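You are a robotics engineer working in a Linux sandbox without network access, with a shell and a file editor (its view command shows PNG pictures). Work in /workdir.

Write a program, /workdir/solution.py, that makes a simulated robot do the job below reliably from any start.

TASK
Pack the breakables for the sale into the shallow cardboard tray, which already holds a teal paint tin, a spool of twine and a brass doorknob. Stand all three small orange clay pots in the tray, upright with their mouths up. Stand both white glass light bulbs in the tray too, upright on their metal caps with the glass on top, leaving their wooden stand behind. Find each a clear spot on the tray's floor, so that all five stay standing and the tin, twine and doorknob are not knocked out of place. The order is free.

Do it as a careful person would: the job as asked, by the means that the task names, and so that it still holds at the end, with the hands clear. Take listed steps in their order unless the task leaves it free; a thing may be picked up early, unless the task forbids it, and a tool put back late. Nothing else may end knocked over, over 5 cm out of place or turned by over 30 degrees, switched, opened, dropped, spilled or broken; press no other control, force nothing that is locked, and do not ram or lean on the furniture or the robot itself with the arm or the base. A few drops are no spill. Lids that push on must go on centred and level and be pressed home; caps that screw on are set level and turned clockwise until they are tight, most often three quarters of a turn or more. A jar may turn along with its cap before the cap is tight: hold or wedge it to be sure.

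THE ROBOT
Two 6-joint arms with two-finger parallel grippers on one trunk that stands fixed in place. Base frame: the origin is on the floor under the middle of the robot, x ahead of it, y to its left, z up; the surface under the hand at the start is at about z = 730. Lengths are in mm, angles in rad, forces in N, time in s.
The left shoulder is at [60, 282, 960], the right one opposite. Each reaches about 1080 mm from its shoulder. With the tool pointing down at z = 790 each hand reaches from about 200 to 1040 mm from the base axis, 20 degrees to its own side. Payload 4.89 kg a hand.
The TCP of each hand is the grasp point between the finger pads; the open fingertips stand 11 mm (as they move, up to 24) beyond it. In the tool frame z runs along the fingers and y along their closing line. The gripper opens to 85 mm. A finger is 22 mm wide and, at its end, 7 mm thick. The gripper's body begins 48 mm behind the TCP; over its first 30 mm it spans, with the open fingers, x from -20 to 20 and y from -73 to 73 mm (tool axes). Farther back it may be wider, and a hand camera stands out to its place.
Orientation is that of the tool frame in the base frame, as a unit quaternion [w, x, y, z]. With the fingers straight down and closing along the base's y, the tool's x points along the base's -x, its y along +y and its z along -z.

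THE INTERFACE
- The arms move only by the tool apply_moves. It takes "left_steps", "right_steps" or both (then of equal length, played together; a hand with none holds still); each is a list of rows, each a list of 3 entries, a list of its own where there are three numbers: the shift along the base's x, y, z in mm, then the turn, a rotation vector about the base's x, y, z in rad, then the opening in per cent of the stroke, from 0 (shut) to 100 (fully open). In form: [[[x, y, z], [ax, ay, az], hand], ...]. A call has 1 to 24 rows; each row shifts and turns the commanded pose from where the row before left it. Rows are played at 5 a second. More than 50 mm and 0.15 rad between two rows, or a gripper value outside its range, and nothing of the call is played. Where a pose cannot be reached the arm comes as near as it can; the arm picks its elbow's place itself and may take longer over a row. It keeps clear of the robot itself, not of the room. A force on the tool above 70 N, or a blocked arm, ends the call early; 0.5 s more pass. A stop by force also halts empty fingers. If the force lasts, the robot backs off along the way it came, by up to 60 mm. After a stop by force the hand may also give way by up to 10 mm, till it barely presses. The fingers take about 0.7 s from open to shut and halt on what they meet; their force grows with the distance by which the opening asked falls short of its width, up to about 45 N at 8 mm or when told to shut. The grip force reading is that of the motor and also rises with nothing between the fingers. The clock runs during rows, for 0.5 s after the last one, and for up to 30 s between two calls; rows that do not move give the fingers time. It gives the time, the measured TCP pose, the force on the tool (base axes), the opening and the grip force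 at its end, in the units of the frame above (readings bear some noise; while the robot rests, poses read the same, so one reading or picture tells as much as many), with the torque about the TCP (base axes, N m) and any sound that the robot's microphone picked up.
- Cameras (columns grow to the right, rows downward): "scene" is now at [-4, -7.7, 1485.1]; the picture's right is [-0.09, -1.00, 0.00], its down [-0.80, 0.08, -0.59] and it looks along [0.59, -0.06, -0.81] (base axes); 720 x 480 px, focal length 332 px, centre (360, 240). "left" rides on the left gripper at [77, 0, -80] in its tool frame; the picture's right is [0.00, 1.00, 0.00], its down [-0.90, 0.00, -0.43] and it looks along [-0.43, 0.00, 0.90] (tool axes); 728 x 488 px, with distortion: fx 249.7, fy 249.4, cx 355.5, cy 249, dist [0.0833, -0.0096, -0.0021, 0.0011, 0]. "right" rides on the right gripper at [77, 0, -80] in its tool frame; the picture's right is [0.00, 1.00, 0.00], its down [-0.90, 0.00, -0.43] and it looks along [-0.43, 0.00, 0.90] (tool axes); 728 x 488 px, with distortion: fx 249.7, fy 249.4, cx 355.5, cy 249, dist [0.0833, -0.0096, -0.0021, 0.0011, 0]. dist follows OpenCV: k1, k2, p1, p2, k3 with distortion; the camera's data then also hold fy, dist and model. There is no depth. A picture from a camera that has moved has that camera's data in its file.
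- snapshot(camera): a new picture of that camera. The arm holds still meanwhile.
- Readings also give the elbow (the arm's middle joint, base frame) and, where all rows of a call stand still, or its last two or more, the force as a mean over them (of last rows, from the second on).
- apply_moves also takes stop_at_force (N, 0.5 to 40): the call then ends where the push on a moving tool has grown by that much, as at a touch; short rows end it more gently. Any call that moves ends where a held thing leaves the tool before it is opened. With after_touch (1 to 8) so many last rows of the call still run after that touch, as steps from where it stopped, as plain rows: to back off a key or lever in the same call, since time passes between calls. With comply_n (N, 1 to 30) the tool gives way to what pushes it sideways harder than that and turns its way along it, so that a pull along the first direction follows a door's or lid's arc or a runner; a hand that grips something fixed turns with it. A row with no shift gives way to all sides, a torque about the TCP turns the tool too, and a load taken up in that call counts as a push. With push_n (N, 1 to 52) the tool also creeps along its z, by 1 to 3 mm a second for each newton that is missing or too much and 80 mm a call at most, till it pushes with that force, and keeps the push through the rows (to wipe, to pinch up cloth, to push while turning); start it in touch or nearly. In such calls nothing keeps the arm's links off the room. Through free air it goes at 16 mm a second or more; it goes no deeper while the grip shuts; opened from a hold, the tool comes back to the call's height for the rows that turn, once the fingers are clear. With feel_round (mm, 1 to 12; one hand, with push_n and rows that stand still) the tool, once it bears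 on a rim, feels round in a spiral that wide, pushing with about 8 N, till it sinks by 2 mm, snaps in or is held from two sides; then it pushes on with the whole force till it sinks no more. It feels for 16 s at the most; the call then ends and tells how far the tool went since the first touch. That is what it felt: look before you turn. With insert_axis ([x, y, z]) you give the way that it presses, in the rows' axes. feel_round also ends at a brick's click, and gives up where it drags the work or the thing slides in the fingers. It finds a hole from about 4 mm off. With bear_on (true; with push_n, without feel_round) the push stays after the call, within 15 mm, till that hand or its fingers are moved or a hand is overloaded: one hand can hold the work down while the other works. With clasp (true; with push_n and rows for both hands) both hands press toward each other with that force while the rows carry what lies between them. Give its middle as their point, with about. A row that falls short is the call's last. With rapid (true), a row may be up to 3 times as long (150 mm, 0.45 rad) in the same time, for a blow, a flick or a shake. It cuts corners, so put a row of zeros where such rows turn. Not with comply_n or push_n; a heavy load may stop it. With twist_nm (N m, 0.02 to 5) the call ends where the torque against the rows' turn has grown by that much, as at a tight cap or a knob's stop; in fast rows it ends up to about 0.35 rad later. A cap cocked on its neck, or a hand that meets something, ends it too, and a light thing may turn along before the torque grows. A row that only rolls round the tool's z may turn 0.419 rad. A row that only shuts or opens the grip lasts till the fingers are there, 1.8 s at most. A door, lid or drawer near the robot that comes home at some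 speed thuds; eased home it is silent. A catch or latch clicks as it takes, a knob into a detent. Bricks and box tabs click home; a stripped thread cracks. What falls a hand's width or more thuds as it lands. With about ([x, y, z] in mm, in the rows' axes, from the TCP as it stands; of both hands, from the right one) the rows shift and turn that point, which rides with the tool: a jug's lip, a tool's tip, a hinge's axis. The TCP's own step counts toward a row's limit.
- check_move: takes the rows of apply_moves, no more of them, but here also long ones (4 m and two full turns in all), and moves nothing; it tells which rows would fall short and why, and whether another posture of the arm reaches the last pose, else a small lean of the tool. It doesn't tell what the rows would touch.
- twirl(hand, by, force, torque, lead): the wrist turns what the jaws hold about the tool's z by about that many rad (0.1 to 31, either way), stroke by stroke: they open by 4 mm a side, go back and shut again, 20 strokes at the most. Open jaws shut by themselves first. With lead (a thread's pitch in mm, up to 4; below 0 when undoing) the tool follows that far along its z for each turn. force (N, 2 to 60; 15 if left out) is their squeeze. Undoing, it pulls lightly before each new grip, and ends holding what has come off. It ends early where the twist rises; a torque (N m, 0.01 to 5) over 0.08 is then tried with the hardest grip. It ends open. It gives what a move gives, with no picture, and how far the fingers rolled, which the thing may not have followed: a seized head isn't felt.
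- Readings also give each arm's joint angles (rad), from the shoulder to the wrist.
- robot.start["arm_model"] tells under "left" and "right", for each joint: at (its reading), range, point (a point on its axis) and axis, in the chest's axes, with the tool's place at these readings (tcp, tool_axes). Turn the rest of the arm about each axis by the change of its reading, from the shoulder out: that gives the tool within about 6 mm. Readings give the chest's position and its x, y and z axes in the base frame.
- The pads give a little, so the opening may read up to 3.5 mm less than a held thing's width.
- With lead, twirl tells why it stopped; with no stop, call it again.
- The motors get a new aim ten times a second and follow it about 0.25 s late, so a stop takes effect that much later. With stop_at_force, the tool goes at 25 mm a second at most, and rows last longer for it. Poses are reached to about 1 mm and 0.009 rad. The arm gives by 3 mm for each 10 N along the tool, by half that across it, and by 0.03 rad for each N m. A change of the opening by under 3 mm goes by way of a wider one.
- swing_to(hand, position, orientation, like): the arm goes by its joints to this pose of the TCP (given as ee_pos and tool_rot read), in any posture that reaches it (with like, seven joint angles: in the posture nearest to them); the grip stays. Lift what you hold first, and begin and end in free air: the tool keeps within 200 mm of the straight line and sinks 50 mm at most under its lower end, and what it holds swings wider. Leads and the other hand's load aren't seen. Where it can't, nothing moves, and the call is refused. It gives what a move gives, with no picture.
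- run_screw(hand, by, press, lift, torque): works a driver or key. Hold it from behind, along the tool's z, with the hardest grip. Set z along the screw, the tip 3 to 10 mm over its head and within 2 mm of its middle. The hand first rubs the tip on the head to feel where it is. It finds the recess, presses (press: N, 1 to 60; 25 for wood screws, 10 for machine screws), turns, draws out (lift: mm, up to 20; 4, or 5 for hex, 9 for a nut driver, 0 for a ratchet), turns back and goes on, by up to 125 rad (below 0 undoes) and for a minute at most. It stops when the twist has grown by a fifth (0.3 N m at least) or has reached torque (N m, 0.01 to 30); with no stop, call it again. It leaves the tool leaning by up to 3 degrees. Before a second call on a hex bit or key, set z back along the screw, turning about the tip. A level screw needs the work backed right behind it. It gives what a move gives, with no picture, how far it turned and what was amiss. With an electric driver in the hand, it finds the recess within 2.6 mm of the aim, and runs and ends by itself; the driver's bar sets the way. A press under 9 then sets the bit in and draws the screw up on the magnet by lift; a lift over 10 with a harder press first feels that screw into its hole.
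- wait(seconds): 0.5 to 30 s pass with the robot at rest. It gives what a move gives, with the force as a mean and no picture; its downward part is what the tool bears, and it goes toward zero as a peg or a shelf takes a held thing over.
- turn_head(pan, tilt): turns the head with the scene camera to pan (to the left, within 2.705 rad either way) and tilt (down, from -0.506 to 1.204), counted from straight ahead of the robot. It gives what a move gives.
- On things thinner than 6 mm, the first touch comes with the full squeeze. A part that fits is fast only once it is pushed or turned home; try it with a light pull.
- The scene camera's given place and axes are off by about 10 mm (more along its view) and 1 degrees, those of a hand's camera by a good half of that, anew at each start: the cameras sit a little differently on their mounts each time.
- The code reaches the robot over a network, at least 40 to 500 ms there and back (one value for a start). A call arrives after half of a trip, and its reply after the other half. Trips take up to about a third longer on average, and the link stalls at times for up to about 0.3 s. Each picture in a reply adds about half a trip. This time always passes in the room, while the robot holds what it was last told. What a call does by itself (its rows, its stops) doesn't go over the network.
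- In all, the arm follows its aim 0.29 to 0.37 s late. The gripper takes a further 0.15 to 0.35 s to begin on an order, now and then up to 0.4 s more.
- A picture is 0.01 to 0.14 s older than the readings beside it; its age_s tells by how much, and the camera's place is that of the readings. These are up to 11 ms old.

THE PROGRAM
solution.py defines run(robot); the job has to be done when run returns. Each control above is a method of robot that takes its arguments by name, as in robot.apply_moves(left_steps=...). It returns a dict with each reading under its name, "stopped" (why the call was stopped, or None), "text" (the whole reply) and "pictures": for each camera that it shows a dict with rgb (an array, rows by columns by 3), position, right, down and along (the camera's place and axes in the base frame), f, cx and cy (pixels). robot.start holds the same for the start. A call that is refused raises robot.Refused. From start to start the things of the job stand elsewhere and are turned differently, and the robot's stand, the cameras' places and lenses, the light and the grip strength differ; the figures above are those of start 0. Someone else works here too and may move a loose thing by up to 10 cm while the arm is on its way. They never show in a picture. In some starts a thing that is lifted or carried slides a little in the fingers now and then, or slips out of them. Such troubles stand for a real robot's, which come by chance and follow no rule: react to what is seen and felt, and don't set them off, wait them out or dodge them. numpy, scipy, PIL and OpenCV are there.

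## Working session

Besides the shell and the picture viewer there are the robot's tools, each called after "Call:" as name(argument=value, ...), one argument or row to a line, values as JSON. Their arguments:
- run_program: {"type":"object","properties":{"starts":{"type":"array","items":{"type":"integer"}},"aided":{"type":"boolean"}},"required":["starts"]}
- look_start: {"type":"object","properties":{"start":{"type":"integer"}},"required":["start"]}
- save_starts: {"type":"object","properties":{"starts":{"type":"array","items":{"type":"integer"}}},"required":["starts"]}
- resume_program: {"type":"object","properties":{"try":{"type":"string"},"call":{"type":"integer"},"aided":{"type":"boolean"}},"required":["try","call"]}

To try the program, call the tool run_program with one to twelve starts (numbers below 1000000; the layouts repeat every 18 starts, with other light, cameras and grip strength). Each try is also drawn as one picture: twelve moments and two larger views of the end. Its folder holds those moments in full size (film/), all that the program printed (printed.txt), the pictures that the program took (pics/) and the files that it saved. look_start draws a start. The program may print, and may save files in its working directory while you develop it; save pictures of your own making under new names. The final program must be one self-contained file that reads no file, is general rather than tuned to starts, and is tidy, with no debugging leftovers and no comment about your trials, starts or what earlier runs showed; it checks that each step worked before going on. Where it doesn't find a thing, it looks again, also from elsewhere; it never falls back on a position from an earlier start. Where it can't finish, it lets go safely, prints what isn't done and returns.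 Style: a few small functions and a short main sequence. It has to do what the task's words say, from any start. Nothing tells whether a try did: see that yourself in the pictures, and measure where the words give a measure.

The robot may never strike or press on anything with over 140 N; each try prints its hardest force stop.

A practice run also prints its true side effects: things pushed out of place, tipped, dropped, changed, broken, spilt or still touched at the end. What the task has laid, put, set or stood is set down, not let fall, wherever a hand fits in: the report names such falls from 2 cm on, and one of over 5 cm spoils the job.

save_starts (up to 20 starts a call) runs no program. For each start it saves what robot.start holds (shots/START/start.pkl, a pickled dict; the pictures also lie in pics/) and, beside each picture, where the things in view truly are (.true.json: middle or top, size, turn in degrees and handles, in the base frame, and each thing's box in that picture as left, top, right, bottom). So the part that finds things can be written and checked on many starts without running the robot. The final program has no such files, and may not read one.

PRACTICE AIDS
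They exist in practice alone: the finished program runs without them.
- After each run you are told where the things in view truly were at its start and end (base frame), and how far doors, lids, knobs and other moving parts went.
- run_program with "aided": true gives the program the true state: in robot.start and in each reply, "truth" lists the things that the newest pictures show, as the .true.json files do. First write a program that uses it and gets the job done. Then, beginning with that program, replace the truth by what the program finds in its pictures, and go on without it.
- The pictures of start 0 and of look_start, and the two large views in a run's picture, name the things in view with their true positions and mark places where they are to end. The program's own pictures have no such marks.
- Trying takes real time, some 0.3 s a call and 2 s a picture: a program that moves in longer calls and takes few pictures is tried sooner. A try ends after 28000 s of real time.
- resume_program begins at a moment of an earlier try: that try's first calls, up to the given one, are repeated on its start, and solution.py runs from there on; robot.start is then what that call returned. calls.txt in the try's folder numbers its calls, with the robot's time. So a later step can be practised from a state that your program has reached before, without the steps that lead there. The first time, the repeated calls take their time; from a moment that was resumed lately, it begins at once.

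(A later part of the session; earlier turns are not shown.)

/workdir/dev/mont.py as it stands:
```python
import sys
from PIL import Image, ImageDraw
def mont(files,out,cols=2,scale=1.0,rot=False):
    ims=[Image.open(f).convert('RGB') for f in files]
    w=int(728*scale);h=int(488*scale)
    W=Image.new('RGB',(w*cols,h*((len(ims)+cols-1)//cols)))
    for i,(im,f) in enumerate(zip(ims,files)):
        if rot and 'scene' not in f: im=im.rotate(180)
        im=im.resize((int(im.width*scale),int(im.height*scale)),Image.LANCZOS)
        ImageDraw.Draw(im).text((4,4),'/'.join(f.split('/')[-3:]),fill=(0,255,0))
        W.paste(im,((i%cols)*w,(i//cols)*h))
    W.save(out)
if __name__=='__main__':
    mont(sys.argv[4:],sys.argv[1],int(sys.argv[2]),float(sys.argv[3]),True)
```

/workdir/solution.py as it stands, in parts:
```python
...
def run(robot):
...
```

View /workdir/v.png

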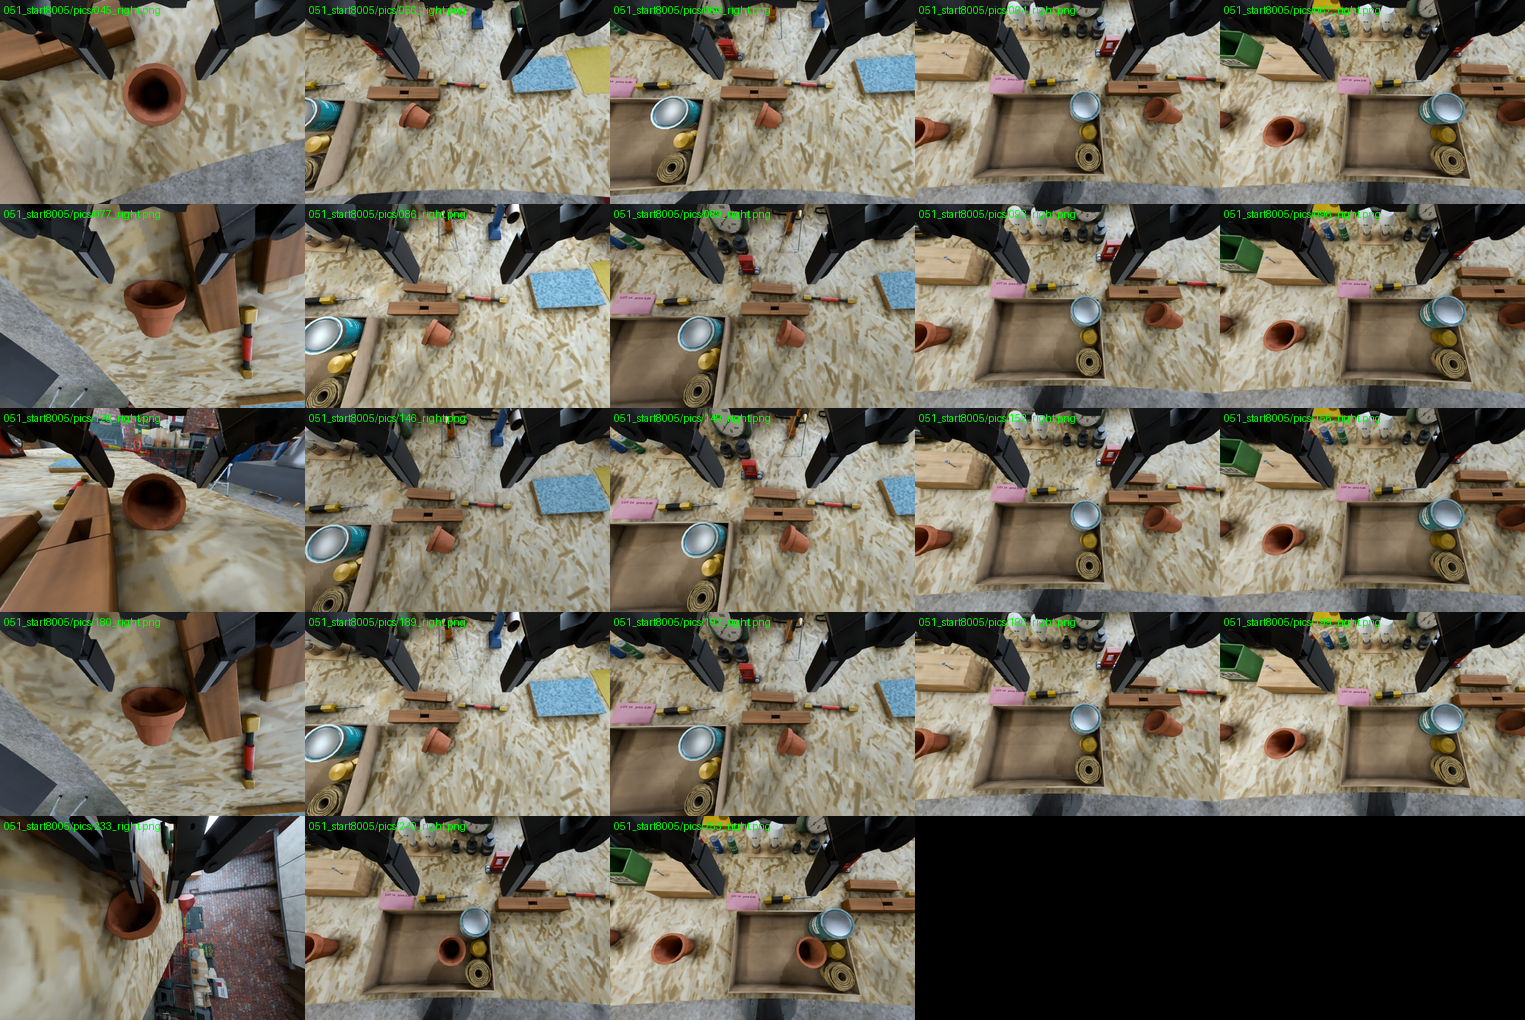

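Call:
run_program(
  starts=[8010,8011,8012,8013,8014,8015,8016,8017,8018,8019],
  aided=false,
)

```text
start 8010: the program ran to its end; ended at 270 s after 150 calls; force stops 0; side effects: none; picture: runs/052_start8010/film.png
truly, at the start (base frame, mm): clay pot middle [402.0, -361.0, 765.0], turned -80.0 degrees; cob tray top [475.0, -50.0, 734.0], turned -90.0 degrees; clay pot middle [359.0, 392.0, 765.0], turned -117.0 degrees; clay pot middle [538.0, 389.0, 765.0], turned 6.0 degrees; light bulb middle [900.0, 70.0, 788.0], turned -90.0 degrees; light bulb middle [900.0, -10.0, 788.0], turned -90.0 degrees; enamel tin middle [543.0, -175.0, 783.0], turned 180.0 degrees; twine spool middle [400.0, -185.0, 764.0], turned 180.0 degrees; brass doorknob middle [467.0, -190.0, 764.0], turned 180.0 degrees; right screw middle [720.0, 275.0, 806.0], slid to 0.0 (shut 0.0, open 24.0); left screw middle [720.0, 385.0, 806.0], slid to 0.0 (shut 0.0, open 24.0); chair leg middle [625.0, -390.0, 750.0], turned -90.0 degrees; long screwdriver middle [659.0, -61.0, 742.0], turned -85.0 degrees; screw block middle [720.0, 330.0, 760.0], turned -90.0 degrees; chair rail middle [710.0, -391.0, 742.0], turned 176.0 degrees; iron weight middle [900.0, -250.0, 764.0], turned -90.0 degrees
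truly, at the end (base frame, mm): clay pot middle [462.0, -112.0, 769.0], turned 16.0 degrees; cob tray top [475.0, -50.0, 734.0], turned -90.0 degrees; clay pot middle [421.0, -18.0, 769.0], turned -139.0 degrees; clay pot middle [440.0, 74.0, 769.0], turned -50.0 degrees; light bulb middle [539.0, 51.0, 784.0], turned -84.0 degrees; light bulb middle [534.0, -42.0, 784.0], turned -60.0 degrees; enamel tin middle [543.0, -175.0, 783.0], turned 180.0 degrees; twine spool middle [400.0, -185.0, 764.0], turned 180.0 degrees; brass doorknob middle [467.0, -190.0, 764.0], turned 180.0 degrees; chair leg middle [625.0, -390.0, 750.0], turned -90.0 degrees; left screw middle [720.0, 385.0, 806.0], slid to 0.0 (shut 0.0, open 24.0); sold stamp middle [640.0, 620.0, 769.0], turned -100.0 degrees; cash box key middle [674.0, 710.0, 838.0], turned 180.0 degrees; cash box lock middle [674.0, 710.0, 820.0], turned to 0.0 degrees (shut 0.0, open 90.0); earth strap middle [670.0, -600.0, 737.0], turned -95.0 degrees; chair rail middle [710.0, -391.0, 742.0], turned 176.0 degrees
truly, parts that move: right screw slides from 0 (shut) to 24 (open) mm: 0 at the start, 0 to 0 on the way, 0 at the end; left screw slides from 0 (shut) to 24 (open) mm: 0 at the start, 0 to 0 on the way, 0 at the end; cash box lock turns from 0 (shut) to 90 (open) degrees: 0 at the start, 0 to 0 on the way, 0 at the end; spring scale pan slides from 0 (shut) to 24 (open) mm: 0.1 at the start, 0.1 to 0.1 on the way, 0.1 at the end; cell tester probe slides from 0 (shut) to 22 (open) mm: -0 at the start, -0 to -0 on the way, -0 at the end; bulb tester test key slides from 0 (shut) to 4 (open) mm: -0 at the start, -0 to -0 on the way, -0 at the end
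Done: 3 of 3 pots seen standing in the tray.
Done: 2 of 2 bulbs seen standing in the tray.

start 8011: the program ran to its end; ended at 293 s after 153 calls; force stops 0; side effects: none; picture: runs/052_start8011/film.png
truly, at the start (base frame, mm): clay pot middle [477.0, -471.0, 765.0], turned 106.0 degrees; cob tray top [475.0, -100.0, 734.0], turned -90.0 degrees; clay pot middle [353.0, 204.0, 765.0], turned -102.0 degrees; clay pot middle [563.0, 187.0, 765.0], turned 176.0 degrees; light bulb middle [900.0, 20.0, 788.0], turned -90.0 degrees; light bulb middle [900.0, -60.0, 788.0], turned -90.0 degrees; enamel tin middle [543.0, -225.0, 783.0], turned 180.0 degrees; twine spool middle [400.0, -235.0, 764.0], turned -180.0 degrees; brass doorknob middle [467.0, -240.0, 764.0], turned -180.0 degrees; right screw middle [720.0, 225.0, 806.0], slid to 0.0 (shut 0.0, open 24.0); left screw middle [720.0, 335.0, 806.0], slid to 0.0 (shut 0.0, open 24.0); screw block middle [720.0, 280.0, 760.0], turned -90.0 degrees; sale ticket middle [650.0, 70.0, 731.0], turned -92.0 degrees; chair leg middle [625.0, -440.0, 750.0], turned -90.0 degrees; torch battery middle [894.0, 250.0, 760.0], turned -84.0 degrees; torch battery middle [896.0, 185.0, 760.0], turned -115.0 degrees
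truly, at the end (base frame, mm): clay pot middle [464.0, -161.0, 769.0], turned -155.0 degrees; cob tray top [475.0, -100.0, 734.0], turned -90.0 degrees; clay pot middle [418.0, -79.0, 769.0], turned -102.0 degrees; clay pot middle [440.0, 19.0, 769.0], turned 146.0 degrees; light bulb middle [537.0, 4.0, 784.0], turned -90.0 degrees; light bulb middle [538.0, -87.0, 784.0], turned -70.0 degrees; enamel tin middle [543.0, -225.0, 783.0], turned 180.0 degrees; twine spool middle [400.0, -235.0, 764.0], turned 180.0 degrees; brass doorknob middle [467.0, -240.0, 764.0], turned 180.0 degrees; chair leg middle [625.0, -440.0, 750.0], turned -90.0 degrees; cash box key middle [674.0, 660.0, 838.0], turned 180.0 degrees; sold stamp middle [640.0, 570.0, 769.0], turned -100.0 degrees; cash box lock middle [674.0, 660.0, 820.0], turned to 0.0 degrees (shut 0.0, open 90.0); left screw middle [720.0, 335.0, 806.0], slid to 0.0 (shut 0.0, open 24.0); chair rail middle [710.0, -441.0, 742.0], turned 176.0 degrees; earth strap middle [670.0, -650.0, 737.0], turned -95.0 degrees
truly, parts that move: right screw slides from 0 (shut) to 24 (open) mm: 0 at the start, 0 to 0 on the way, 0 at the end; left screw slides from 0 (shut) to 24 (open) mm: 0 at the start, 0 to 0 on the way, 0 at the end; cash box lock turns from 0 (shut) to 90 (open) degrees: 0 at the start, 0 to 0 on the way, 0 at the end; spring scale pan slides from 0 (shut) to 24 (open) mm: 0.1 at the start, 0.1 to 0.1 on the way, 0.1 at the end; cell tester probe slides from 0 (shut) to 22 (open) mm: -0 at the start, -0 to -0 on the way, -0 at the end; bulb tester test key slides from 0 (shut) to 4 (open) mm: -0 at the start, -0 to -0 on the way, -0 at the end
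Done: 3 of 3 pots seen standing in the tray.
Done: 2 of 2 bulbs seen standing in the tray.

start 8012: the program ran to its end; ended at 297 s after 153 calls; force stops 0; side effects: none; picture: runs/052_start8012/film.png
truly, at the start (base frame, mm): clay pot middle [533.0, -557.0, 765.0], turned -71.0 degrees; cob tray top [475.0, -100.0, 734.0], turned -90.0 degrees; clay pot middle [453.0, 244.0, 765.0], turned -27.0 degrees; clay pot middle [424.0, 424.0, 765.0], turned 145.0 degrees; light bulb middle [900.0, 20.0, 788.0], turned -90.0 degrees; light bulb middle [900.0, -60.0, 788.0], turned -90.0 degrees; enamel tin middle [543.0, -225.0, 783.0], turned 180.0 degrees; twine spool middle [400.0, -235.0, 764.0], turned 180.0 degrees; brass doorknob middle [467.0, -240.0, 764.0], turned 180.0 degrees; right screw middle [720.0, 225.0, 806.0], slid to 0.0 (shut 0.0, open 24.0); left screw middle [720.0, 335.0, 806.0], slid to 0.0 (shut 0.0, open 24.0); cob tray middle [475.0, -100.0, 757.0], turned -90.0 degrees; long screwdriver middle [659.0, -111.0, 742.0], turned -85.0 degrees; screw block middle [720.0, 280.0, 760.0], turned -90.0 degrees; chair leg middle [625.0, -440.0, 750.0], turned -90.0 degrees; sale ticket middle [650.0, 70.0, 731.0], turned -92.0 degrees
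truly, at the end (base frame, mm): clay pot middle [464.0, -162.0, 769.0], turned -81.0 degrees; cob tray top [475.0, -100.0, 734.0], turned -90.0 degrees; clay pot middle [438.0, 20.0, 769.0], turned -67.0 degrees; clay pot middle [414.0, -76.0, 769.0], turned 95.0 degrees; light bulb middle [539.0, 4.0, 784.0], turned -90.0 degrees; light bulb middle [535.0, -86.0, 784.0], turned -80.0 degrees; enamel tin middle [543.0, -225.0, 783.0], turned 180.0 degrees; twine spool middle [400.0, -235.0, 764.0], turned 180.0 degrees; brass doorknob middle [467.0, -240.0, 764.0], turned 180.0 degrees; chair leg middle [625.0, -440.0, 750.0], turned -90.0 degrees; cash box key middle [674.0, 660.0, 838.0], turned 180.0 degrees; sold stamp middle [640.0, 570.0, 769.0], turned -100.0 degrees; cash box lock middle [674.0, 660.0, 820.0], turned to 0.0 degrees (shut 0.0, open 90.0); left screw middle [720.0, 335.0, 806.0], slid to 0.0 (shut 0.0, open 24.0); chair rail middle [710.0, -441.0, 742.0], turned 176.0 degrees; earth strap middle [670.0, -650.0, 737.0], turned -95.0 degrees
truly, parts that move: right screw slides from 0 (shut) to 24 (open) mm: 0 at the start, 0 to 0 on the way, 0 at the end; left screw slides from 0 (shut) to 24 (open) mm: 0 at the start, 0 to 0 on the way, 0 at the end; cash box lock turns from 0 (shut) to 90 (open) degrees: 0 at the start, 0 to 0 on the way, 0 at the end; spring scale pan slides from 0 (shut) to 24 (open) mm: 0.1 at the start, 0.1 to 0.1 on the way, 0.1 at the end; cell tester probe slides from 0 (shut) to 22 (open) mm: -0 at the start, -0 to -0 on the way, -0 at the end; bulb tester test key slides from 0 (shut) to 4 (open) mm: -0 at the start, -0 to -0 on the way, -0 at the end
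Done: 3 of 3 pots seen standing in the tray.
Done: 2 of 2 bulbs seen standing in the tray.

start 8013: the program ran to its end; ended at 320 s after 153 calls; force stops 0; side effects: none; picture: runs/052_start8013/film.png
truly, at the start (base frame, mm): clay pot middle [387.0, -499.0, 765.0], turned 53.0 degrees; cob tray top [475.0, -50.0, 734.0], turned -90.0 degrees; clay pot middle [364.0, 257.0, 765.0], turned -9.0 degrees; clay pot middle [394.0, 494.0, 765.0], turned -122.0 degrees; light bulb middle [900.0, 70.0, 788.0], turned -90.0 degrees; light bulb middle [900.0, -10.0, 788.0], turned -90.0 degrees; enamel tin middle [543.0, -175.0, 783.0], turned 180.0 degrees; twine spool middle [400.0, -185.0, 764.0], turned 180.0 degrees; brass doorknob middle [467.0, -190.0, 764.0], turned 180.0 degrees; right screw middle [720.0, 275.0, 806.0], slid to 0.0 (shut 0.0, open 24.0); left screw middle [720.0, 385.0, 806.0], slid to 0.0 (shut 0.0, open 24.0); screw block middle [720.0, 330.0, 760.0], turned -90.0 degrees; sale ticket middle [650.0, 120.0, 731.0], turned -92.0 degrees; chair leg middle [625.0, -390.0, 750.0], turned -90.0 degrees; chair rail middle [710.0, -391.0, 742.0], turned 176.0 degrees; long screwdriver middle [659.0, -61.0, 742.0], turned -85.0 degrees
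truly, at the end (base frame, mm): clay pot middle [469.0, -109.0, 769.0], turned 158.0 degrees; cob tray top [475.0, -50.0, 734.0], turned -90.0 degrees; clay pot middle [442.0, 70.0, 769.0], turned -49.0 degrees; clay pot middle [420.0, -25.0, 769.0], turned 167.0 degrees; light bulb middle [536.0, 57.0, 784.0], turned -81.0 degrees; light bulb middle [535.0, -32.0, 784.0], turned -70.0 degrees; enamel tin middle [543.0, -175.0, 783.0], turned 180.0 degrees; twine spool middle [400.0, -185.0, 764.0], turned 180.0 degrees; brass doorknob middle [467.0, -190.0, 764.0], turned 180.0 degrees; chair leg middle [625.0, -390.0, 750.0], turned -90.0 degrees; left screw middle [720.0, 385.0, 806.0], slid to 0.0 (shut 0.0, open 24.0); sold stamp middle [640.0, 620.0, 769.0], turned -100.0 degrees; cash box key middle [674.0, 710.0, 838.0], turned 180.0 degrees; earth strap middle [670.0, -600.0, 737.0], turned -95.0 degrees; cash box lock middle [674.0, 710.0, 820.0], turned to 0.0 degrees (shut 0.0, open 90.0); chair rail middle [710.0, -391.0, 742.0], turned 176.0 degrees
truly, parts that move: right screw slides from 0 (shut) to 24 (open) mm: 0 at the start, 0 to 0 on the way, 0 at the end; left screw slides from 0 (shut) to 24 (open) mm: 0 at the start, 0 to 0 on the way, 0 at the end; spring scale pan slides from 0 (shut) to 24 (open) mm: 0.1 at the start, 0.1 to 0.1 on the way, 0.1 at the end; cash box lock turns from 0 (shut) to 90 (open) degrees: 0 at the start, 0 to 0 on the way, 0 at the end; cell tester probe slides from 0 (shut) to 22 (open) mm: -0 at the start, -0 to -0 on the way, -0 at the end; bulb tester test key slides from 0 (shut) to 4 (open) mm: -0 at the start, -0 to -0 on the way, -0 at the end
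Done: 3 of 3 pots seen standing in the tray.
Done: 2 of 2 bulbs seen standing in the tray.

start 8014: the program ran to its end; ended at 263 s after 151 calls; force stops 0; side effects: none; picture: runs/052_start8014/film.png
truly, at the start (base frame, mm): clay pot middle [424.0, -469.0, 765.0], turned 166.0 degrees; cob tray top [475.0, -100.0, 734.0], turned -90.0 degrees; clay pot middle [566.0, 243.0, 765.0], turned 92.0 degrees; clay pot middle [505.0, 379.0, 765.0], turned -108.0 degrees; light bulb middle [900.0, 20.0, 788.0], turned -90.0 degrees; light bulb middle [900.0, -60.0, 788.0], turned -90.0 degrees; enamel tin middle [543.0, -225.0, 783.0], turned 180.0 degrees; twine spool middle [400.0, -235.0, 764.0], turned 180.0 degrees; brass doorknob middle [467.0, -240.0, 764.0], turned 180.0 degrees; right screw middle [720.0, 225.0, 806.0], slid to 0.0 (shut 0.0, open 24.0); left screw middle [720.0, 335.0, 806.0], slid to 0.0 (shut 0.0, open 24.0); screw block middle [720.0, 280.0, 760.0], turned -90.0 degrees; long screwdriver middle [659.0, -111.0, 742.0], turned -85.0 degrees; chair leg middle [625.0, -440.0, 750.0], turned -90.0 degrees; chair rail middle [710.0, -441.0, 742.0], turned 176.0 degrees; sale ticket middle [650.0, 70.0, 731.0], turned -92.0 degrees
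truly, at the end (base frame, mm): clay pot middle [466.0, -161.0, 769.0], turned -93.0 degrees; cob tray top [475.0, -100.0, 734.0], turned -90.0 degrees; clay pot middle [443.0, 19.0, 769.0], turned 62.0 degrees; clay pot middle [416.0, -73.0, 769.0], turned -159.0 degrees; light bulb middle [540.0, 1.0, 784.0], turned -91.0 degrees; light bulb middle [537.0, -85.0, 784.0], turned -90.0 degrees; enamel tin middle [543.0, -225.0, 783.0], turned 180.0 degrees; twine spool middle [400.0, -235.0, 764.0], turned 180.0 degrees; brass doorknob middle [467.0, -240.0, 764.0], turned 180.0 degrees; chair leg middle [625.0, -440.0, 750.0], turned -90.0 degrees; cash box key middle [674.0, 660.0, 838.0], turned 180.0 degrees; sold stamp middle [640.0, 570.0, 769.0], turned -100.0 degrees; cash box lock middle [674.0, 660.0, 820.0], turned to 0.0 degrees (shut 0.0, open 90.0); left screw middle [720.0, 335.0, 806.0], slid to 0.0 (shut 0.0, open 24.0); chair rail middle [710.0, -441.0, 742.0], turned 176.0 degrees; earth strap middle [670.0, -650.0, 737.0], turned -95.0 degrees
truly, parts that move: right screw slides from 0 (shut) to 24 (open) mm: 0 at the start, 0 to 0 on the way, 0 at the end; left screw slides from 0 (shut) to 24 (open) mm: 0 at the start, 0 to 0 on the way, 0 at the end; cash box lock turns from 0 (shut) to 90 (open) degrees: 0 at the start, 0 to 0 on the way, 0 at the end; spring scale pan slides from 0 (shut) to 24 (open) mm: 0.1 at the start, 0.1 to 0.1 on the way, 0.1 at the end; cell tester probe slides from 0 (shut) to 22 (open) mm: -0 at the start, -0 to -0 on the way, -0 at the end; bulb tester test key slides from 0 (shut) to 4 (open) mm: -0 at the start, -0 to -0 on the way, -0 at the end
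Done: 3 of 3 pots seen standing in the tray.
Done: 2 of 2 bulbs seen standing in the tray.

start 8015: the program ran to its end; ended at 306 s after 173 calls; force stops 0; side effects: none; picture: runs/052_start8015/film.png
truly, at the start (base frame, mm): clay pot middle [420.0, -313.0, 765.0], turned -28.0 degrees; cob tray top [475.0, -50.0, 734.0], turned -90.0 degrees; clay pot middle [352.0, 375.0, 765.0], turned -3.0 degrees; clay pot middle [506.0, 500.0, 765.0], turned -44.0 degrees; light bulb middle [900.0, 70.0, 788.0], turned -90.0 degrees; light bulb middle [900.0, -10.0, 788.0], turned -90.0 degrees; enamel tin middle [543.0, -175.0, 783.0], turned 180.0 degrees; twine spool middle [400.0, -185.0, 764.0], turned 180.0 degrees; brass doorknob middle [467.0, -190.0, 764.0], turned 180.0 degrees; left screw middle [720.0, 385.0, 806.0], slid to 0.0 (shut 0.0, open 24.0); long screwdriver middle [659.0, -61.0, 742.0], turned -85.0 degrees; right screw middle [720.0, 275.0, 806.0], slid to 0.0 (shut 0.0, open 24.0); screw block middle [720.0, 330.0, 760.0], turned -90.0 degrees; cob tray middle [475.0, -50.0, 757.0], turned -90.0 degrees; dead battery box middle [760.0, 540.0, 767.0], turned -90.0 degrees; sold stamp middle [640.0, 620.0, 769.0], turned -100.0 degrees
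truly, at the end (base frame, mm): clay pot middle [466.0, -109.0, 769.0], turned 52.0 degrees; cob tray top [475.0, -50.0, 734.0], turned -90.0 degrees; clay pot middle [436.0, 72.0, 769.0], turned -75.0 degrees; clay pot middle [413.0, -23.0, 769.0], turned -105.0 degrees; light bulb middle [536.0, 63.0, 784.0], turned -80.0 degrees; light bulb middle [533.0, -31.0, 784.0], turned -70.0 degrees; enamel tin middle [543.0, -175.0, 783.0], turned 180.0 degrees; twine spool middle [400.0, -185.0, 764.0], turned 180.0 degrees; brass doorknob middle [467.0, -190.0, 764.0], turned 180.0 degrees; chair leg middle [625.0, -390.0, 750.0], turned -90.0 degrees; left screw middle [720.0, 385.0, 806.0], slid to 0.0 (shut 0.0, open 24.0); sold stamp middle [640.0, 620.0, 769.0], turned -100.0 degrees; cash box lock middle [674.0, 710.0, 820.0], turned to 0.0 degrees (shut 0.0, open 90.0); earth strap middle [670.0, -600.0, 737.0], turned -95.0 degrees; chair rail middle [710.0, -391.0, 742.0], turned 176.0 degrees; right screw middle [720.0, 275.0, 806.0], slid to 0.0 (shut 0.0, open 24.0)
truly, parts that move: left screw slides from 0 (shut) to 24 (open) mm: 0 at the start, 0 to 0 on the way, 0 at the end; right screw slides from 0 (shut) to 24 (open) mm: 0 at the start, 0 to 0 on the way, 0 at the end; spring scale pan slides from 0 (shut) to 24 (open) mm: 0.1 at the start, 0.1 to 0.1 on the way, 0.1 at the end; cash box lock turns from 0 (shut) to 90 (open) degrees: 0 at the start, 0 to 0 on the way, 0 at the end; cell tester probe slides from 0 (shut) to 22 (open) mm: -0 at the start, -0 to -0 on the way, -0 at the end; bulb tester test key slides from 0 (shut) to 4 (open) mm: -0 at the start, -0 to -0 on the way, -0 at the end
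Done: 3 of 3 pots seen standing in the tray.
Done: 2 of 2 bulbs seen standing in the tray.

start 8016: the program ran to its end; ended at 316 s after 176 calls; force stops 0; side effects: none; picture: runs/052_start8016/film.png
truly, at the start (base frame, mm): clay pot middle [580.0, -553.0, 765.0], turned -42.0 degrees; cob tray top [525.0, -100.0, 734.0], turned -90.0 degrees; clay pot middle [508.0, 155.0, 765.0], turned 36.0 degrees; clay pot middle [658.0, 472.0, 765.0], turned 173.0 degrees; light bulb middle [950.0, 20.0, 788.0], turned -90.0 degrees; light bulb middle [950.0, -60.0, 788.0], turned -90.0 degrees; enamel tin middle [593.0, -225.0, 783.0], turned 180.0 degrees; twine spool middle [450.0, -235.0, 764.0], turned 180.0 degrees; brass doorknob middle [517.0, -240.0, 764.0], turned 180.0 degrees; cob tray middle [525.0, -100.0, 757.0], turned -90.0 degrees; long screwdriver middle [709.0, -111.0, 742.0], turned -85.0 degrees; chair leg middle [675.0, -440.0, 750.0], turned -90.0 degrees; right screw middle [770.0, 225.0, 806.0], slid to 0.0 (shut 0.0, open 24.0); chair rail middle [760.0, -441.0, 742.0], turned 176.0 degrees; sale ticket middle [700.0, 70.0, 731.0], turned -92.0 degrees; left screw middle [770.0, 335.0, 806.0], slid to 0.0 (shut 0.0, open 24.0)
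truly, at the end (base frame, mm): clay pot middle [514.0, -158.0, 769.0], turned -3.0 degrees; cob tray top [525.0, -100.0, 734.0], turned -90.0 degrees; clay pot middle [492.0, 18.0, 769.0], turned 7.0 degrees; clay pot middle [465.0, -78.0, 769.0], turned 109.0 degrees; light bulb middle [589.0, 2.0, 784.0], turned -96.0 degrees; light bulb middle [587.0, -84.0, 784.0], turned -85.0 degrees; enamel tin middle [593.0, -225.0, 783.0], turned 180.0 degrees; twine spool middle [450.0, -235.0, 764.0], turned 180.0 degrees; brass doorknob middle [517.0, -240.0, 764.0], turned 180.0 degrees; chair leg middle [675.0, -440.0, 750.0], turned -90.0 degrees; sold stamp middle [690.0, 570.0, 769.0], turned -100.0 degrees; chair rail middle [760.0, -441.0, 742.0], turned 176.0 degrees; earth strap middle [720.0, -650.0, 737.0], turned -95.0 degrees; dead battery box middle [810.0, 490.0, 767.0], turned -90.0 degrees; screw block middle [770.0, 280.0, 760.0], turned -90.0 degrees; cash box lid middle [779.0, 750.0, 809.0], turned to -0.0 degrees (shut 0.0, open 108.0)
truly, parts that move: right screw slides from 0 (shut) to 24 (open) mm: 0 at the start, 0 to 0 on the way, 0 at the end; left screw slides from 0 (shut) to 24 (open) mm: 0 at the start, 0 to 0 on the way, 0 at the end; cash box lock turns from 0 (shut) to 90 (open) degrees: 0 at the start, 0 to 0 on the way, 0 at the end; spring scale pan slides from 0 (shut) to 24 (open) mm: 0.1 at the start, 0.1 to 0.1 on the way, 0.1 at the end; cash box handle turns from 0 (shut) to 90 (open) degrees: -0 at the start, -0 to -0 on the way, -0 at the end; driver trigger slides from 0 (shut) to 4 (open) mm: -0 at the start, -0 to -0 on the way, -0 at the end; cell tester probe slides from 0 (shut) to 22 (open) mm: -0 at the start,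 -0 to -0 on the way, -0 at the end; bulb tester test key slides from 0 (shut) to 4 (open) mm: -0 at the start, -0 to -0 on the way, -0 at the end
Done: 3 of 3 pots seen standing in the tray.
Done: 2 of 2 bulbs seen standing in the tray.

start 8017: the program ran to its end; ended at 299 s after 151 calls; force stops 0; side effects: none; picture: runs/052_start8017/film.png
truly, at the start (base frame, mm): clay pot middle [363.0, -564.0, 765.0], turned 91.0 degrees; cob tray top [475.0, -50.0, 734.0], turned -90.0 degrees; clay pot middle [376.0, 358.0, 765.0], turned 146.0 degrees; clay pot middle [543.0, 231.0, 765.0], turned 118.0 degrees; light bulb middle [900.0, 70.0, 788.0], turned -90.0 degrees; light bulb middle [900.0, -10.0, 788.0], turned -90.0 degrees; enamel tin middle [543.0, -175.0, 783.0], turned 180.0 degrees; twine spool middle [400.0, -185.0, 764.0], turned 180.0 degrees; brass doorknob middle [467.0, -190.0, 764.0], turned 180.0 degrees; chair leg middle [625.0, -390.0, 750.0], turned -90.0 degrees; right screw middle [720.0, 275.0, 806.0], slid to 0.0 (shut 0.0, open 24.0); cob tray middle [475.0, -50.0, 757.0], turned -90.0 degrees; chair rail middle [710.0, -391.0, 742.0], turned 176.0 degrees; sale ticket middle [650.0, 120.0, 731.0], turned -92.0 degrees; long screwdriver middle [659.0, -61.0, 742.0], turned -85.0 degrees; left screw middle [720.0, 385.0, 806.0], slid to 0.0 (shut 0.0, open 24.0)
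truly, at the end (base frame, mm): clay pot middle [463.0, -110.0, 769.0], turned -149.0 degrees; cob tray top [475.0, -50.0, 734.0], turned -90.0 degrees; clay pot middle [413.0, -27.0, 769.0], turned 107.0 degrees; clay pot middle [440.0, 68.0, 769.0], turned 78.0 degrees; light bulb middle [541.0, 50.0, 784.0], turned -80.0 degrees; light bulb middle [538.0, -39.0, 784.0], turned -60.0 degrees; enamel tin middle [543.0, -175.0, 783.0], turned 180.0 degrees; twine spool middle [400.0, -185.0, 764.0], turned 180.0 degrees; brass doorknob middle [467.0, -190.0, 764.0], turned 180.0 degrees; chair leg middle [625.0, -390.0, 750.0], turned -90.0 degrees; left screw middle [720.0, 385.0, 806.0], slid to 0.0 (shut 0.0, open 24.0); sold stamp middle [640.0, 620.0, 769.0], turned -100.0 degrees; cash box key middle [674.0, 710.0, 838.0], turned 180.0 degrees; cash box lock middle [674.0, 710.0, 820.0], turned to 0.0 degrees (shut 0.0, open 90.0); earth strap middle [670.0, -600.0, 737.0], turned -95.0 degrees; chair rail middle [710.0, -391.0, 742.0], turned 176.0 degrees
truly, parts that move: right screw slides from 0 (shut) to 24 (open) mm: 0 at the start, 0 to 0 on the way, 0 at the end; left screw slides from 0 (shut) to 24 (open) mm: 0 at the start, 0 to 0 on the way, 0 at the end; cash box lock turns from 0 (shut) to 90 (open) degrees: 0 at the start, 0 to 0 on the way, 0 at the end; spring scale pan slides from 0 (shut) to 24 (open) mm: 0.1 at the start, 0.1 to 0.1 on the way, 0.1 at the end; cell tester probe slides from 0 (shut) to 22 (open) mm: -0 at the start, -0 to -0 on the way, -0 at the end; bulb tester test key slides from 0 (shut) to 4 (open) mm: -0 at the start, -0 to -0 on the way, -0 at the end
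Done: 3 of 3 pots seen standing in the tray.
Done: 2 of 2 bulbs seen standing in the tray.

start 8018: the program ran to its end; ended at 311 s after 152 calls; force stops 0; side effects: none; picture: runs/052_start8018/film.png
truly, at the start (base frame, mm): clay pot middle [527.0, -375.0, 765.0], turned 78.0 degrees; cob tray top [475.0, 0.0, 734.0], turned -90.0 degrees; clay pot middle [407.0, 389.0, 765.0], turned 27.0 degrees; clay pot middle [480.0, 522.0, 765.0], turned -24.0 degrees; light bulb middle [900.0, 120.0, 788.0], turned -90.0 degrees; light bulb middle [900.0, 40.0, 788.0], turned -90.0 degrees; enamel tin middle [543.0, -125.0, 783.0], turned 180.0 degrees; twine spool middle [400.0, -135.0, 764.0], turned 180.0 degrees; brass doorknob middle [467.0, -140.0, 764.0], turned 180.0 degrees; right screw middle [720.0, 325.0, 806.0], slid to 0.0 (shut 0.0, open 24.0); left screw middle [720.0, 435.0, 806.0], slid to 0.0 (shut 0.0, open 24.0); screw block middle [720.0, 380.0, 760.0], turned -90.0 degrees; sale ticket middle [650.0, 170.0, 731.0], turned -92.0 degrees; cob tray middle [475.0, 0.0, 757.0], turned -90.0 degrees; long screwdriver middle [659.0, -11.0, 742.0], turned -85.0 degrees; torch battery middle [896.0, 285.0, 760.0], turned -115.0 degrees
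truly, at the end (base frame, mm): clay pot middle [464.0, -58.0, 769.0], turned 167.0 degrees; cob tray top [475.0, 0.0, 734.0], turned -90.0 degrees; clay pot middle [441.0, 122.0, 769.0], turned -34.0 degrees; clay pot middle [417.0, 27.0, 769.0], turned -94.0 degrees; light bulb middle [541.0, 104.0, 784.0], turned -80.0 degrees; light bulb middle [536.0, 13.0, 784.0], turned -130.0 degrees; enamel tin middle [543.0, -125.0, 783.0], turned 180.0 degrees; twine spool middle [400.0, -135.0, 764.0], turned 180.0 degrees; brass doorknob middle [467.0, -140.0, 764.0], turned 180.0 degrees; left screw middle [720.0, 435.0, 806.0], slid to 0.0 (shut 0.0, open 24.0); chair leg middle [625.0, -340.0, 750.0], turned -90.0 degrees; earth strap middle [670.0, -550.0, 737.0], turned -95.0 degrees; right screw middle [720.0, 325.0, 806.0], slid to 0.0 (shut 0.0, open 24.0); sold stamp middle [640.0, 670.0, 769.0], turned -100.0 degrees; screw block middle [720.0, 380.0, 760.0], turned -90.0 degrees; chair rail middle [710.0, -341.0, 742.0], turned 176.0 degrees
truly, parts that move: right screw slides from 0 (shut) to 24 (open) mm: 0 at the start, 0 to 0 on the way, 0 at the end; left screw slides from 0 (shut) to 24 (open) mm: 0 at the start, 0 to 0 on the way, 0 at the end; cash box lock turns from 0 (shut) to 90 (open) degrees: 0 at the start, 0 to 0 on the way, 0 at the end; cell tester probe slides from 0 (shut) to 22 (open) mm: -0 at the start, -0 to -0 on the way, -0 at the end; bulb tester test key slides from 0 (shut) to 4 (open) mm: -0 at the start, -0 to -0 on the way, -0 at the end; spring scale pan slides from 0 (shut) to 24 (open) mm: 0.1 at the start, 0.1 to 0.1 on the way, 0.1 at the end
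Done: 3 of 3 pots seen standing in the tray.
Done: 2 of 2 bulbs seen standing in the tray.

start 8019: the program ran to its end; ended at 302 s after 151 calls; force stops 0; side effects: none; picture: runs/052_start8019/film.png
truly, at the start (base frame, mm): clay pot middle [525.0, -343.0, 765.0], turned -48.0 degrees; cob tray top [475.0, -50.0, 734.0], turned -90.0 degrees; clay pot middle [391.0, 291.0, 765.0], turned 147.0 degrees; clay pot middle [534.0, 373.0, 765.0], turned -49.0 degrees; light bulb middle [900.0, 70.0, 788.0], turned -90.0 degrees; light bulb middle [900.0, -10.0, 788.0], turned -90.0 degrees; enamel tin middle [543.0, -175.0, 783.0], turned 180.0 degrees; twine spool middle [400.0, -185.0, 764.0], turned 180.0 degrees; brass doorknob middle [467.0, -190.0, 764.0], turned 180.0 degrees; left screw middle [720.0, 385.0, 806.0], slid to 0.0 (shut 0.0, open 24.0); right screw middle [720.0, 275.0, 806.0], slid to 0.0 (shut 0.0, open 24.0); screw block middle [720.0, 330.0, 760.0], turned -90.0 degrees; dead battery box middle [760.0, 540.0, 767.0], turned -90.0 degrees; sold stamp middle [640.0, 620.0, 769.0], turned -100.0 degrees; driver trigger middle [890.0, 528.0, 796.0], slid to -0.0 (shut 0.0, open 4.0); torch battery middle [894.0, 300.0, 760.0], turned -84.0 degrees
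truly, at the end (base frame, mm): clay pot middle [465.0, -111.0, 769.0], turned 42.0 degrees; cob tray top [475.0, -50.0, 734.0], turned -90.0 degrees; clay pot middle [441.0, 74.0, 769.0], turned 108.0 degrees; clay pot middle [417.0, -23.0, 769.0], turned -90.0 degrees; light bulb middle [539.0, 53.0, 784.0], turned -80.0 degrees; light bulb middle [534.0, -40.0, 784.0], turned -70.0 degrees; enamel tin middle [543.0, -175.0, 783.0], turned 180.0 degrees; twine spool middle [400.0, -185.0, 764.0], turned 180.0 degrees; brass doorknob middle [467.0, -190.0, 764.0], turned 180.0 degrees; chair leg middle [625.0, -390.0, 750.0], turned -90.0 degrees; left screw middle [720.0, 385.0, 806.0], slid to 0.0 (shut 0.0, open 24.0); sold stamp middle [640.0, 620.0, 769.0], turned -100.0 degrees; cash box key middle [674.0, 710.0, 838.0], turned 180.0 degrees; cash box lock middle [674.0, 710.0, 820.0], turned to 0.0 degrees (shut 0.0, open 90.0); earth strap middle [670.0, -600.0, 737.0], turned -95.0 degrees; chair rail middle [710.0, -391.0, 742.0], turned 176.0 degrees
truly, parts that move: left screw slides from 0 (shut) to 24 (open) mm: 0 at the start, 0 to 0 on the way, 0 at the end; right screw slides from 0 (shut) to 24 (open) mm: 0 at the start, 0 to 0 on the way, 0 at the end; driver trigger slides from 0 (shut) to 4 (open) mm: -0 at the start, -0 to -0 on the way, -0 at the end; cash box lock turns from 0 (shut) to 90 (open) degrees: 0 at the start, 0 to 0 on the way, 0 at the end; spring scale pan slides from 0 (shut) to 24 (open) mm: 0.1 at the start, 0.1 to 0.1 on the way, 0.1 at the end; cell tester probe slides from 0 (shut) to 22 (open) mm: -0 at the start, -0 to -0 on the way, -0 at the end; bulb tester test key slides from 0 (shut) to 4 (open) mm: -0 at the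 start, -0 to -0 on the way, -0 at the end
Done: 3 of 3 pots seen standing in the tray.
Done: 2 of 2 bulbs seen standing in the tray.
```

```bash
cd /workdir && python dev/audit.py 052; cmp solution.py dev/sol_v6.py && cmp solution.py runs/052_start8019/solution.py && cmp solution.py runs/051_start8000/solution.py && echo same; grep -n -i -E "truth|open\(|pickle|import os|imwrite|save|debug|start ?[0-9]" solution.py; awk 'length>120' solution.py | wc -l; python -m pyflakes solution.py 2>&1 | head
python - <<'E'
import glob,os,subprocess
out=[]
for d,lo in (('runs/051_start8006',134),('runs/051_start8008',47),('runs/051_start8008',139)):
    p=sorted(glob.glob(d+'/pics/*.png'))
    p=[f for f in p if int(os.path.basename(f)[:3])>=lo][:5]
    out+=p
subprocess.run(['python','dev/mont.py','v3.png','5','0.42',*out])
E
```

```text
runs/052_start8010 150 moves after each grasp look: [13, 12, 12, 12, 12] checks 15
runs/052_start8011 153 moves after each grasp look: [13, 12, 7, 13, 13] checks 15
runs/052_start8012 153 moves after each grasp look: [13, 12, 13, 13, 13] checks 15
runs/052_start8013 153 moves after each grasp look: [14, 12, 13, 13, 12] checks 15
runs/052_start8014 151 moves after each grasp look: [13, 12, 12, 12, 13] checks 15
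runs/052_start8015 173 moves after each grasp look: [14, 5, 12, 12, 12, 12] checks 18
runs/052_start8016 176 moves after each grasp look: [5, 14, 13, 13, 13, 12] checks 18
runs/052_start8017 151 moves after each grasp look: [13, 12, 12, 13, 12] checks 15
runs/052_start8018 152 moves after each grasp look: [13, 12, 13, 13, 12] checks 15
runs/052_start8019 151 moves after each grasp look: [14, 12, 12, 12, 12] checks 15
same
0
python3.13: No module named pyflakes
```

View /workdir/v.png

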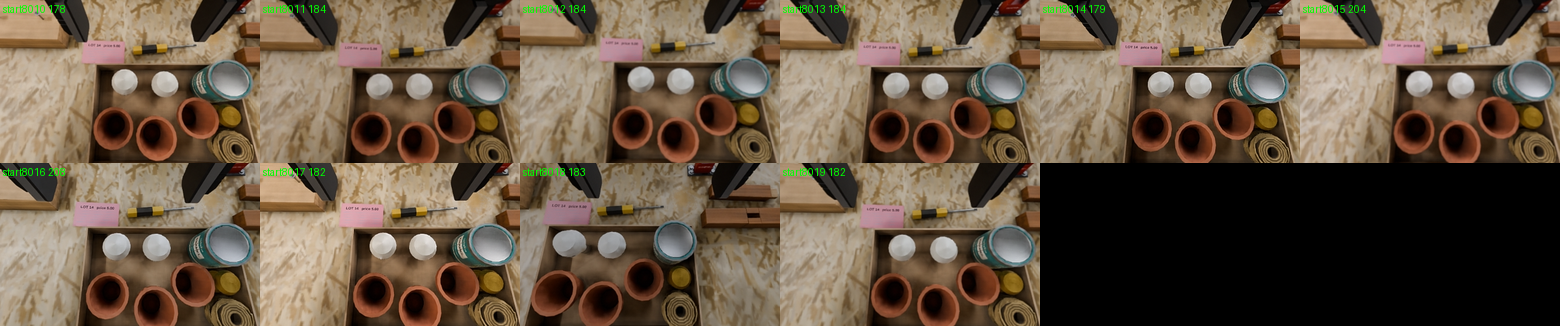

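View /workdir/v2.png

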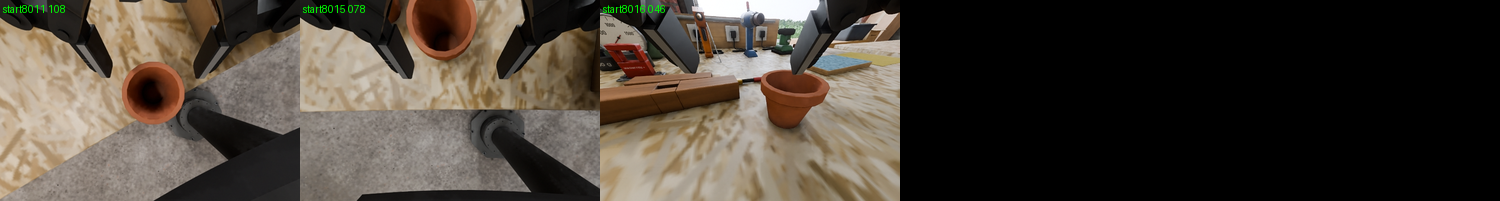

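View /workdir/v3.png

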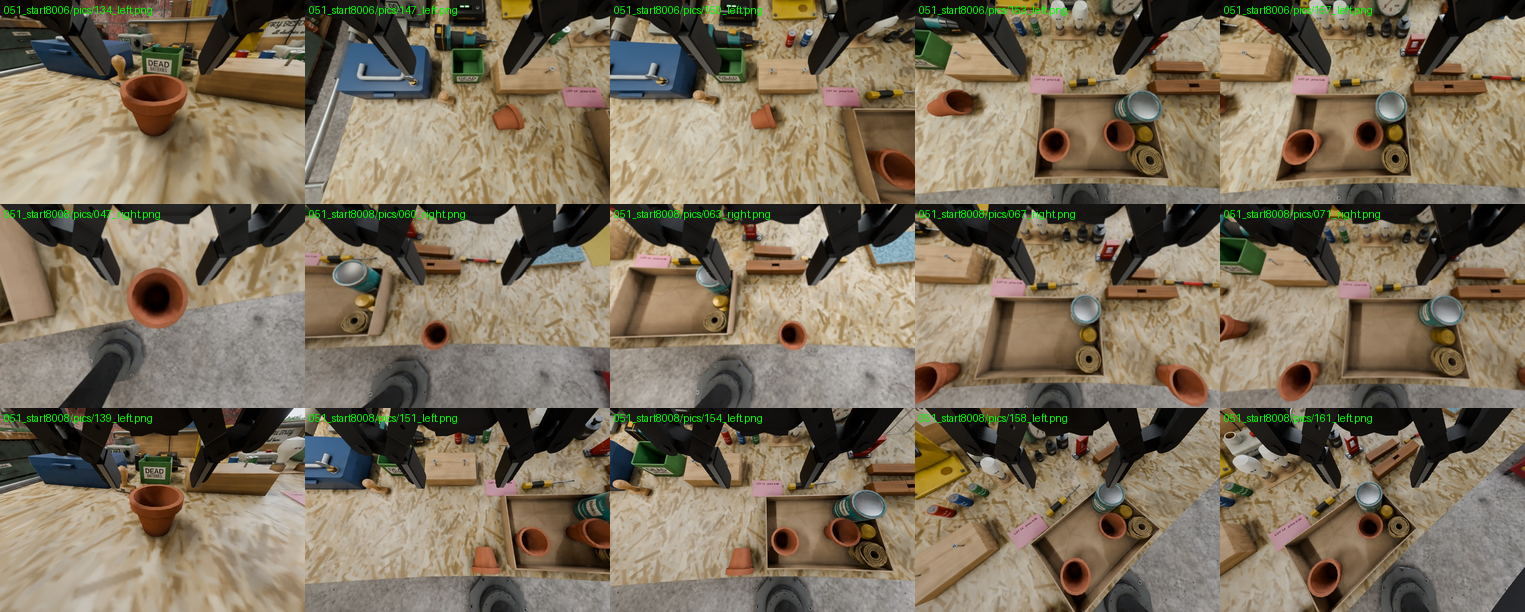

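```bash
cd /workdir && python - <<'E'
import glob,os,subprocess
p=sorted(glob.glob('runs/052_start8011/pics/*.png'))
p=[f for f in p if int(os.path.basename(f)[:3])>=100][:6]
subprocess.run(['python','dev/mont.py','v3.png','3','0.7',*p])
E
sed -n 86,104p runs/052_start8011/calls.txt | cut -c1-200; cat runs/052_start8011/printed.txt
```

```text
86 160.6 s snapshot
87 164.4 s apply_moves
88 166.3 s apply_moves
89 168.4 s apply_moves
90 170.1 s apply_moves
91 172.8 s apply_moves
92 177.0 s apply_moves
93 178.3 s apply_moves
94 178.5 s snapshot
95 180.3 s apply_moves
96 182.4 s apply_moves
97 184.1 s apply_moves
98 186.6 s apply_moves
99 188.0 s apply_moves
100 188.2 s snapshot
101 190.4 s apply_moves
102 191.7 s apply_moves
103 192.0 s snapshot
104 193.8 s check_move
Done: 3 of 3 pots seen standing in the tray.
Done: 2 of 2 bulbs seen standing in the tray.
```

View /workdir/v3.png

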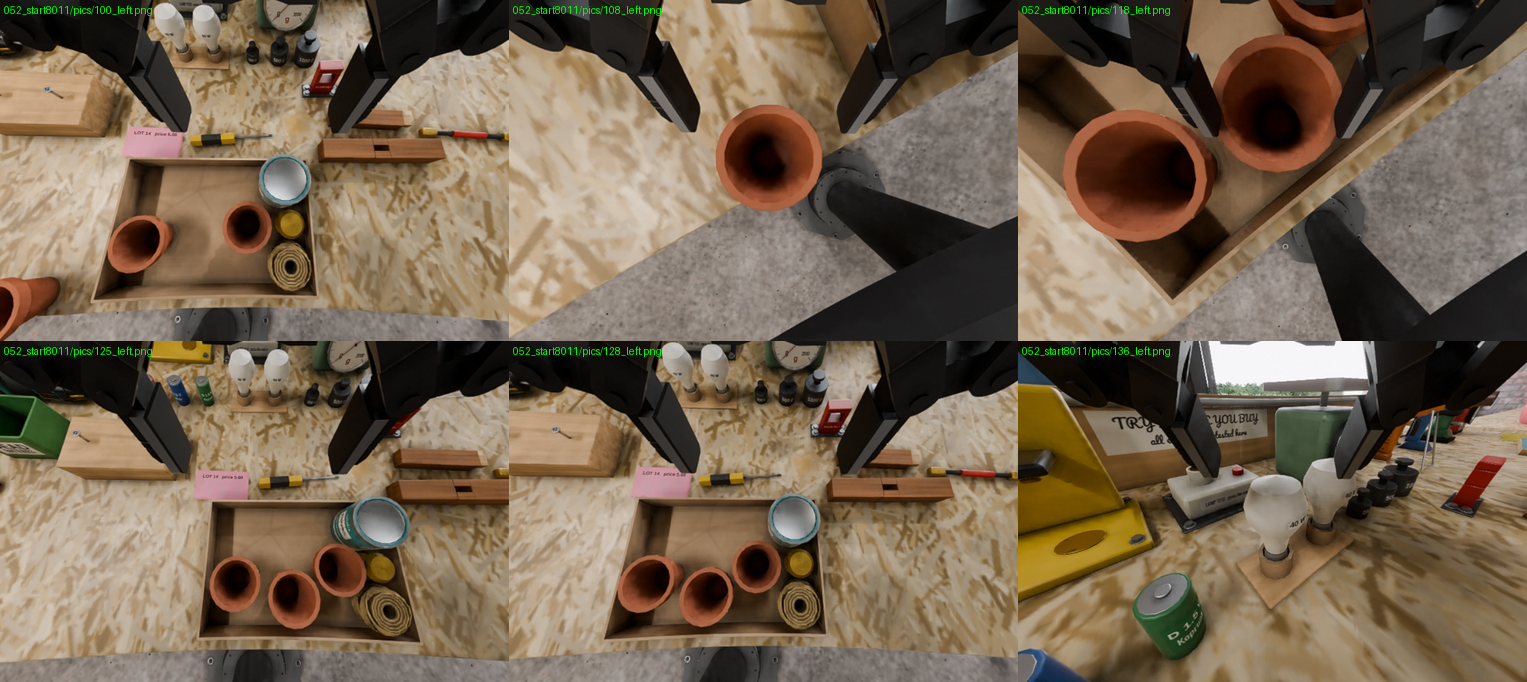

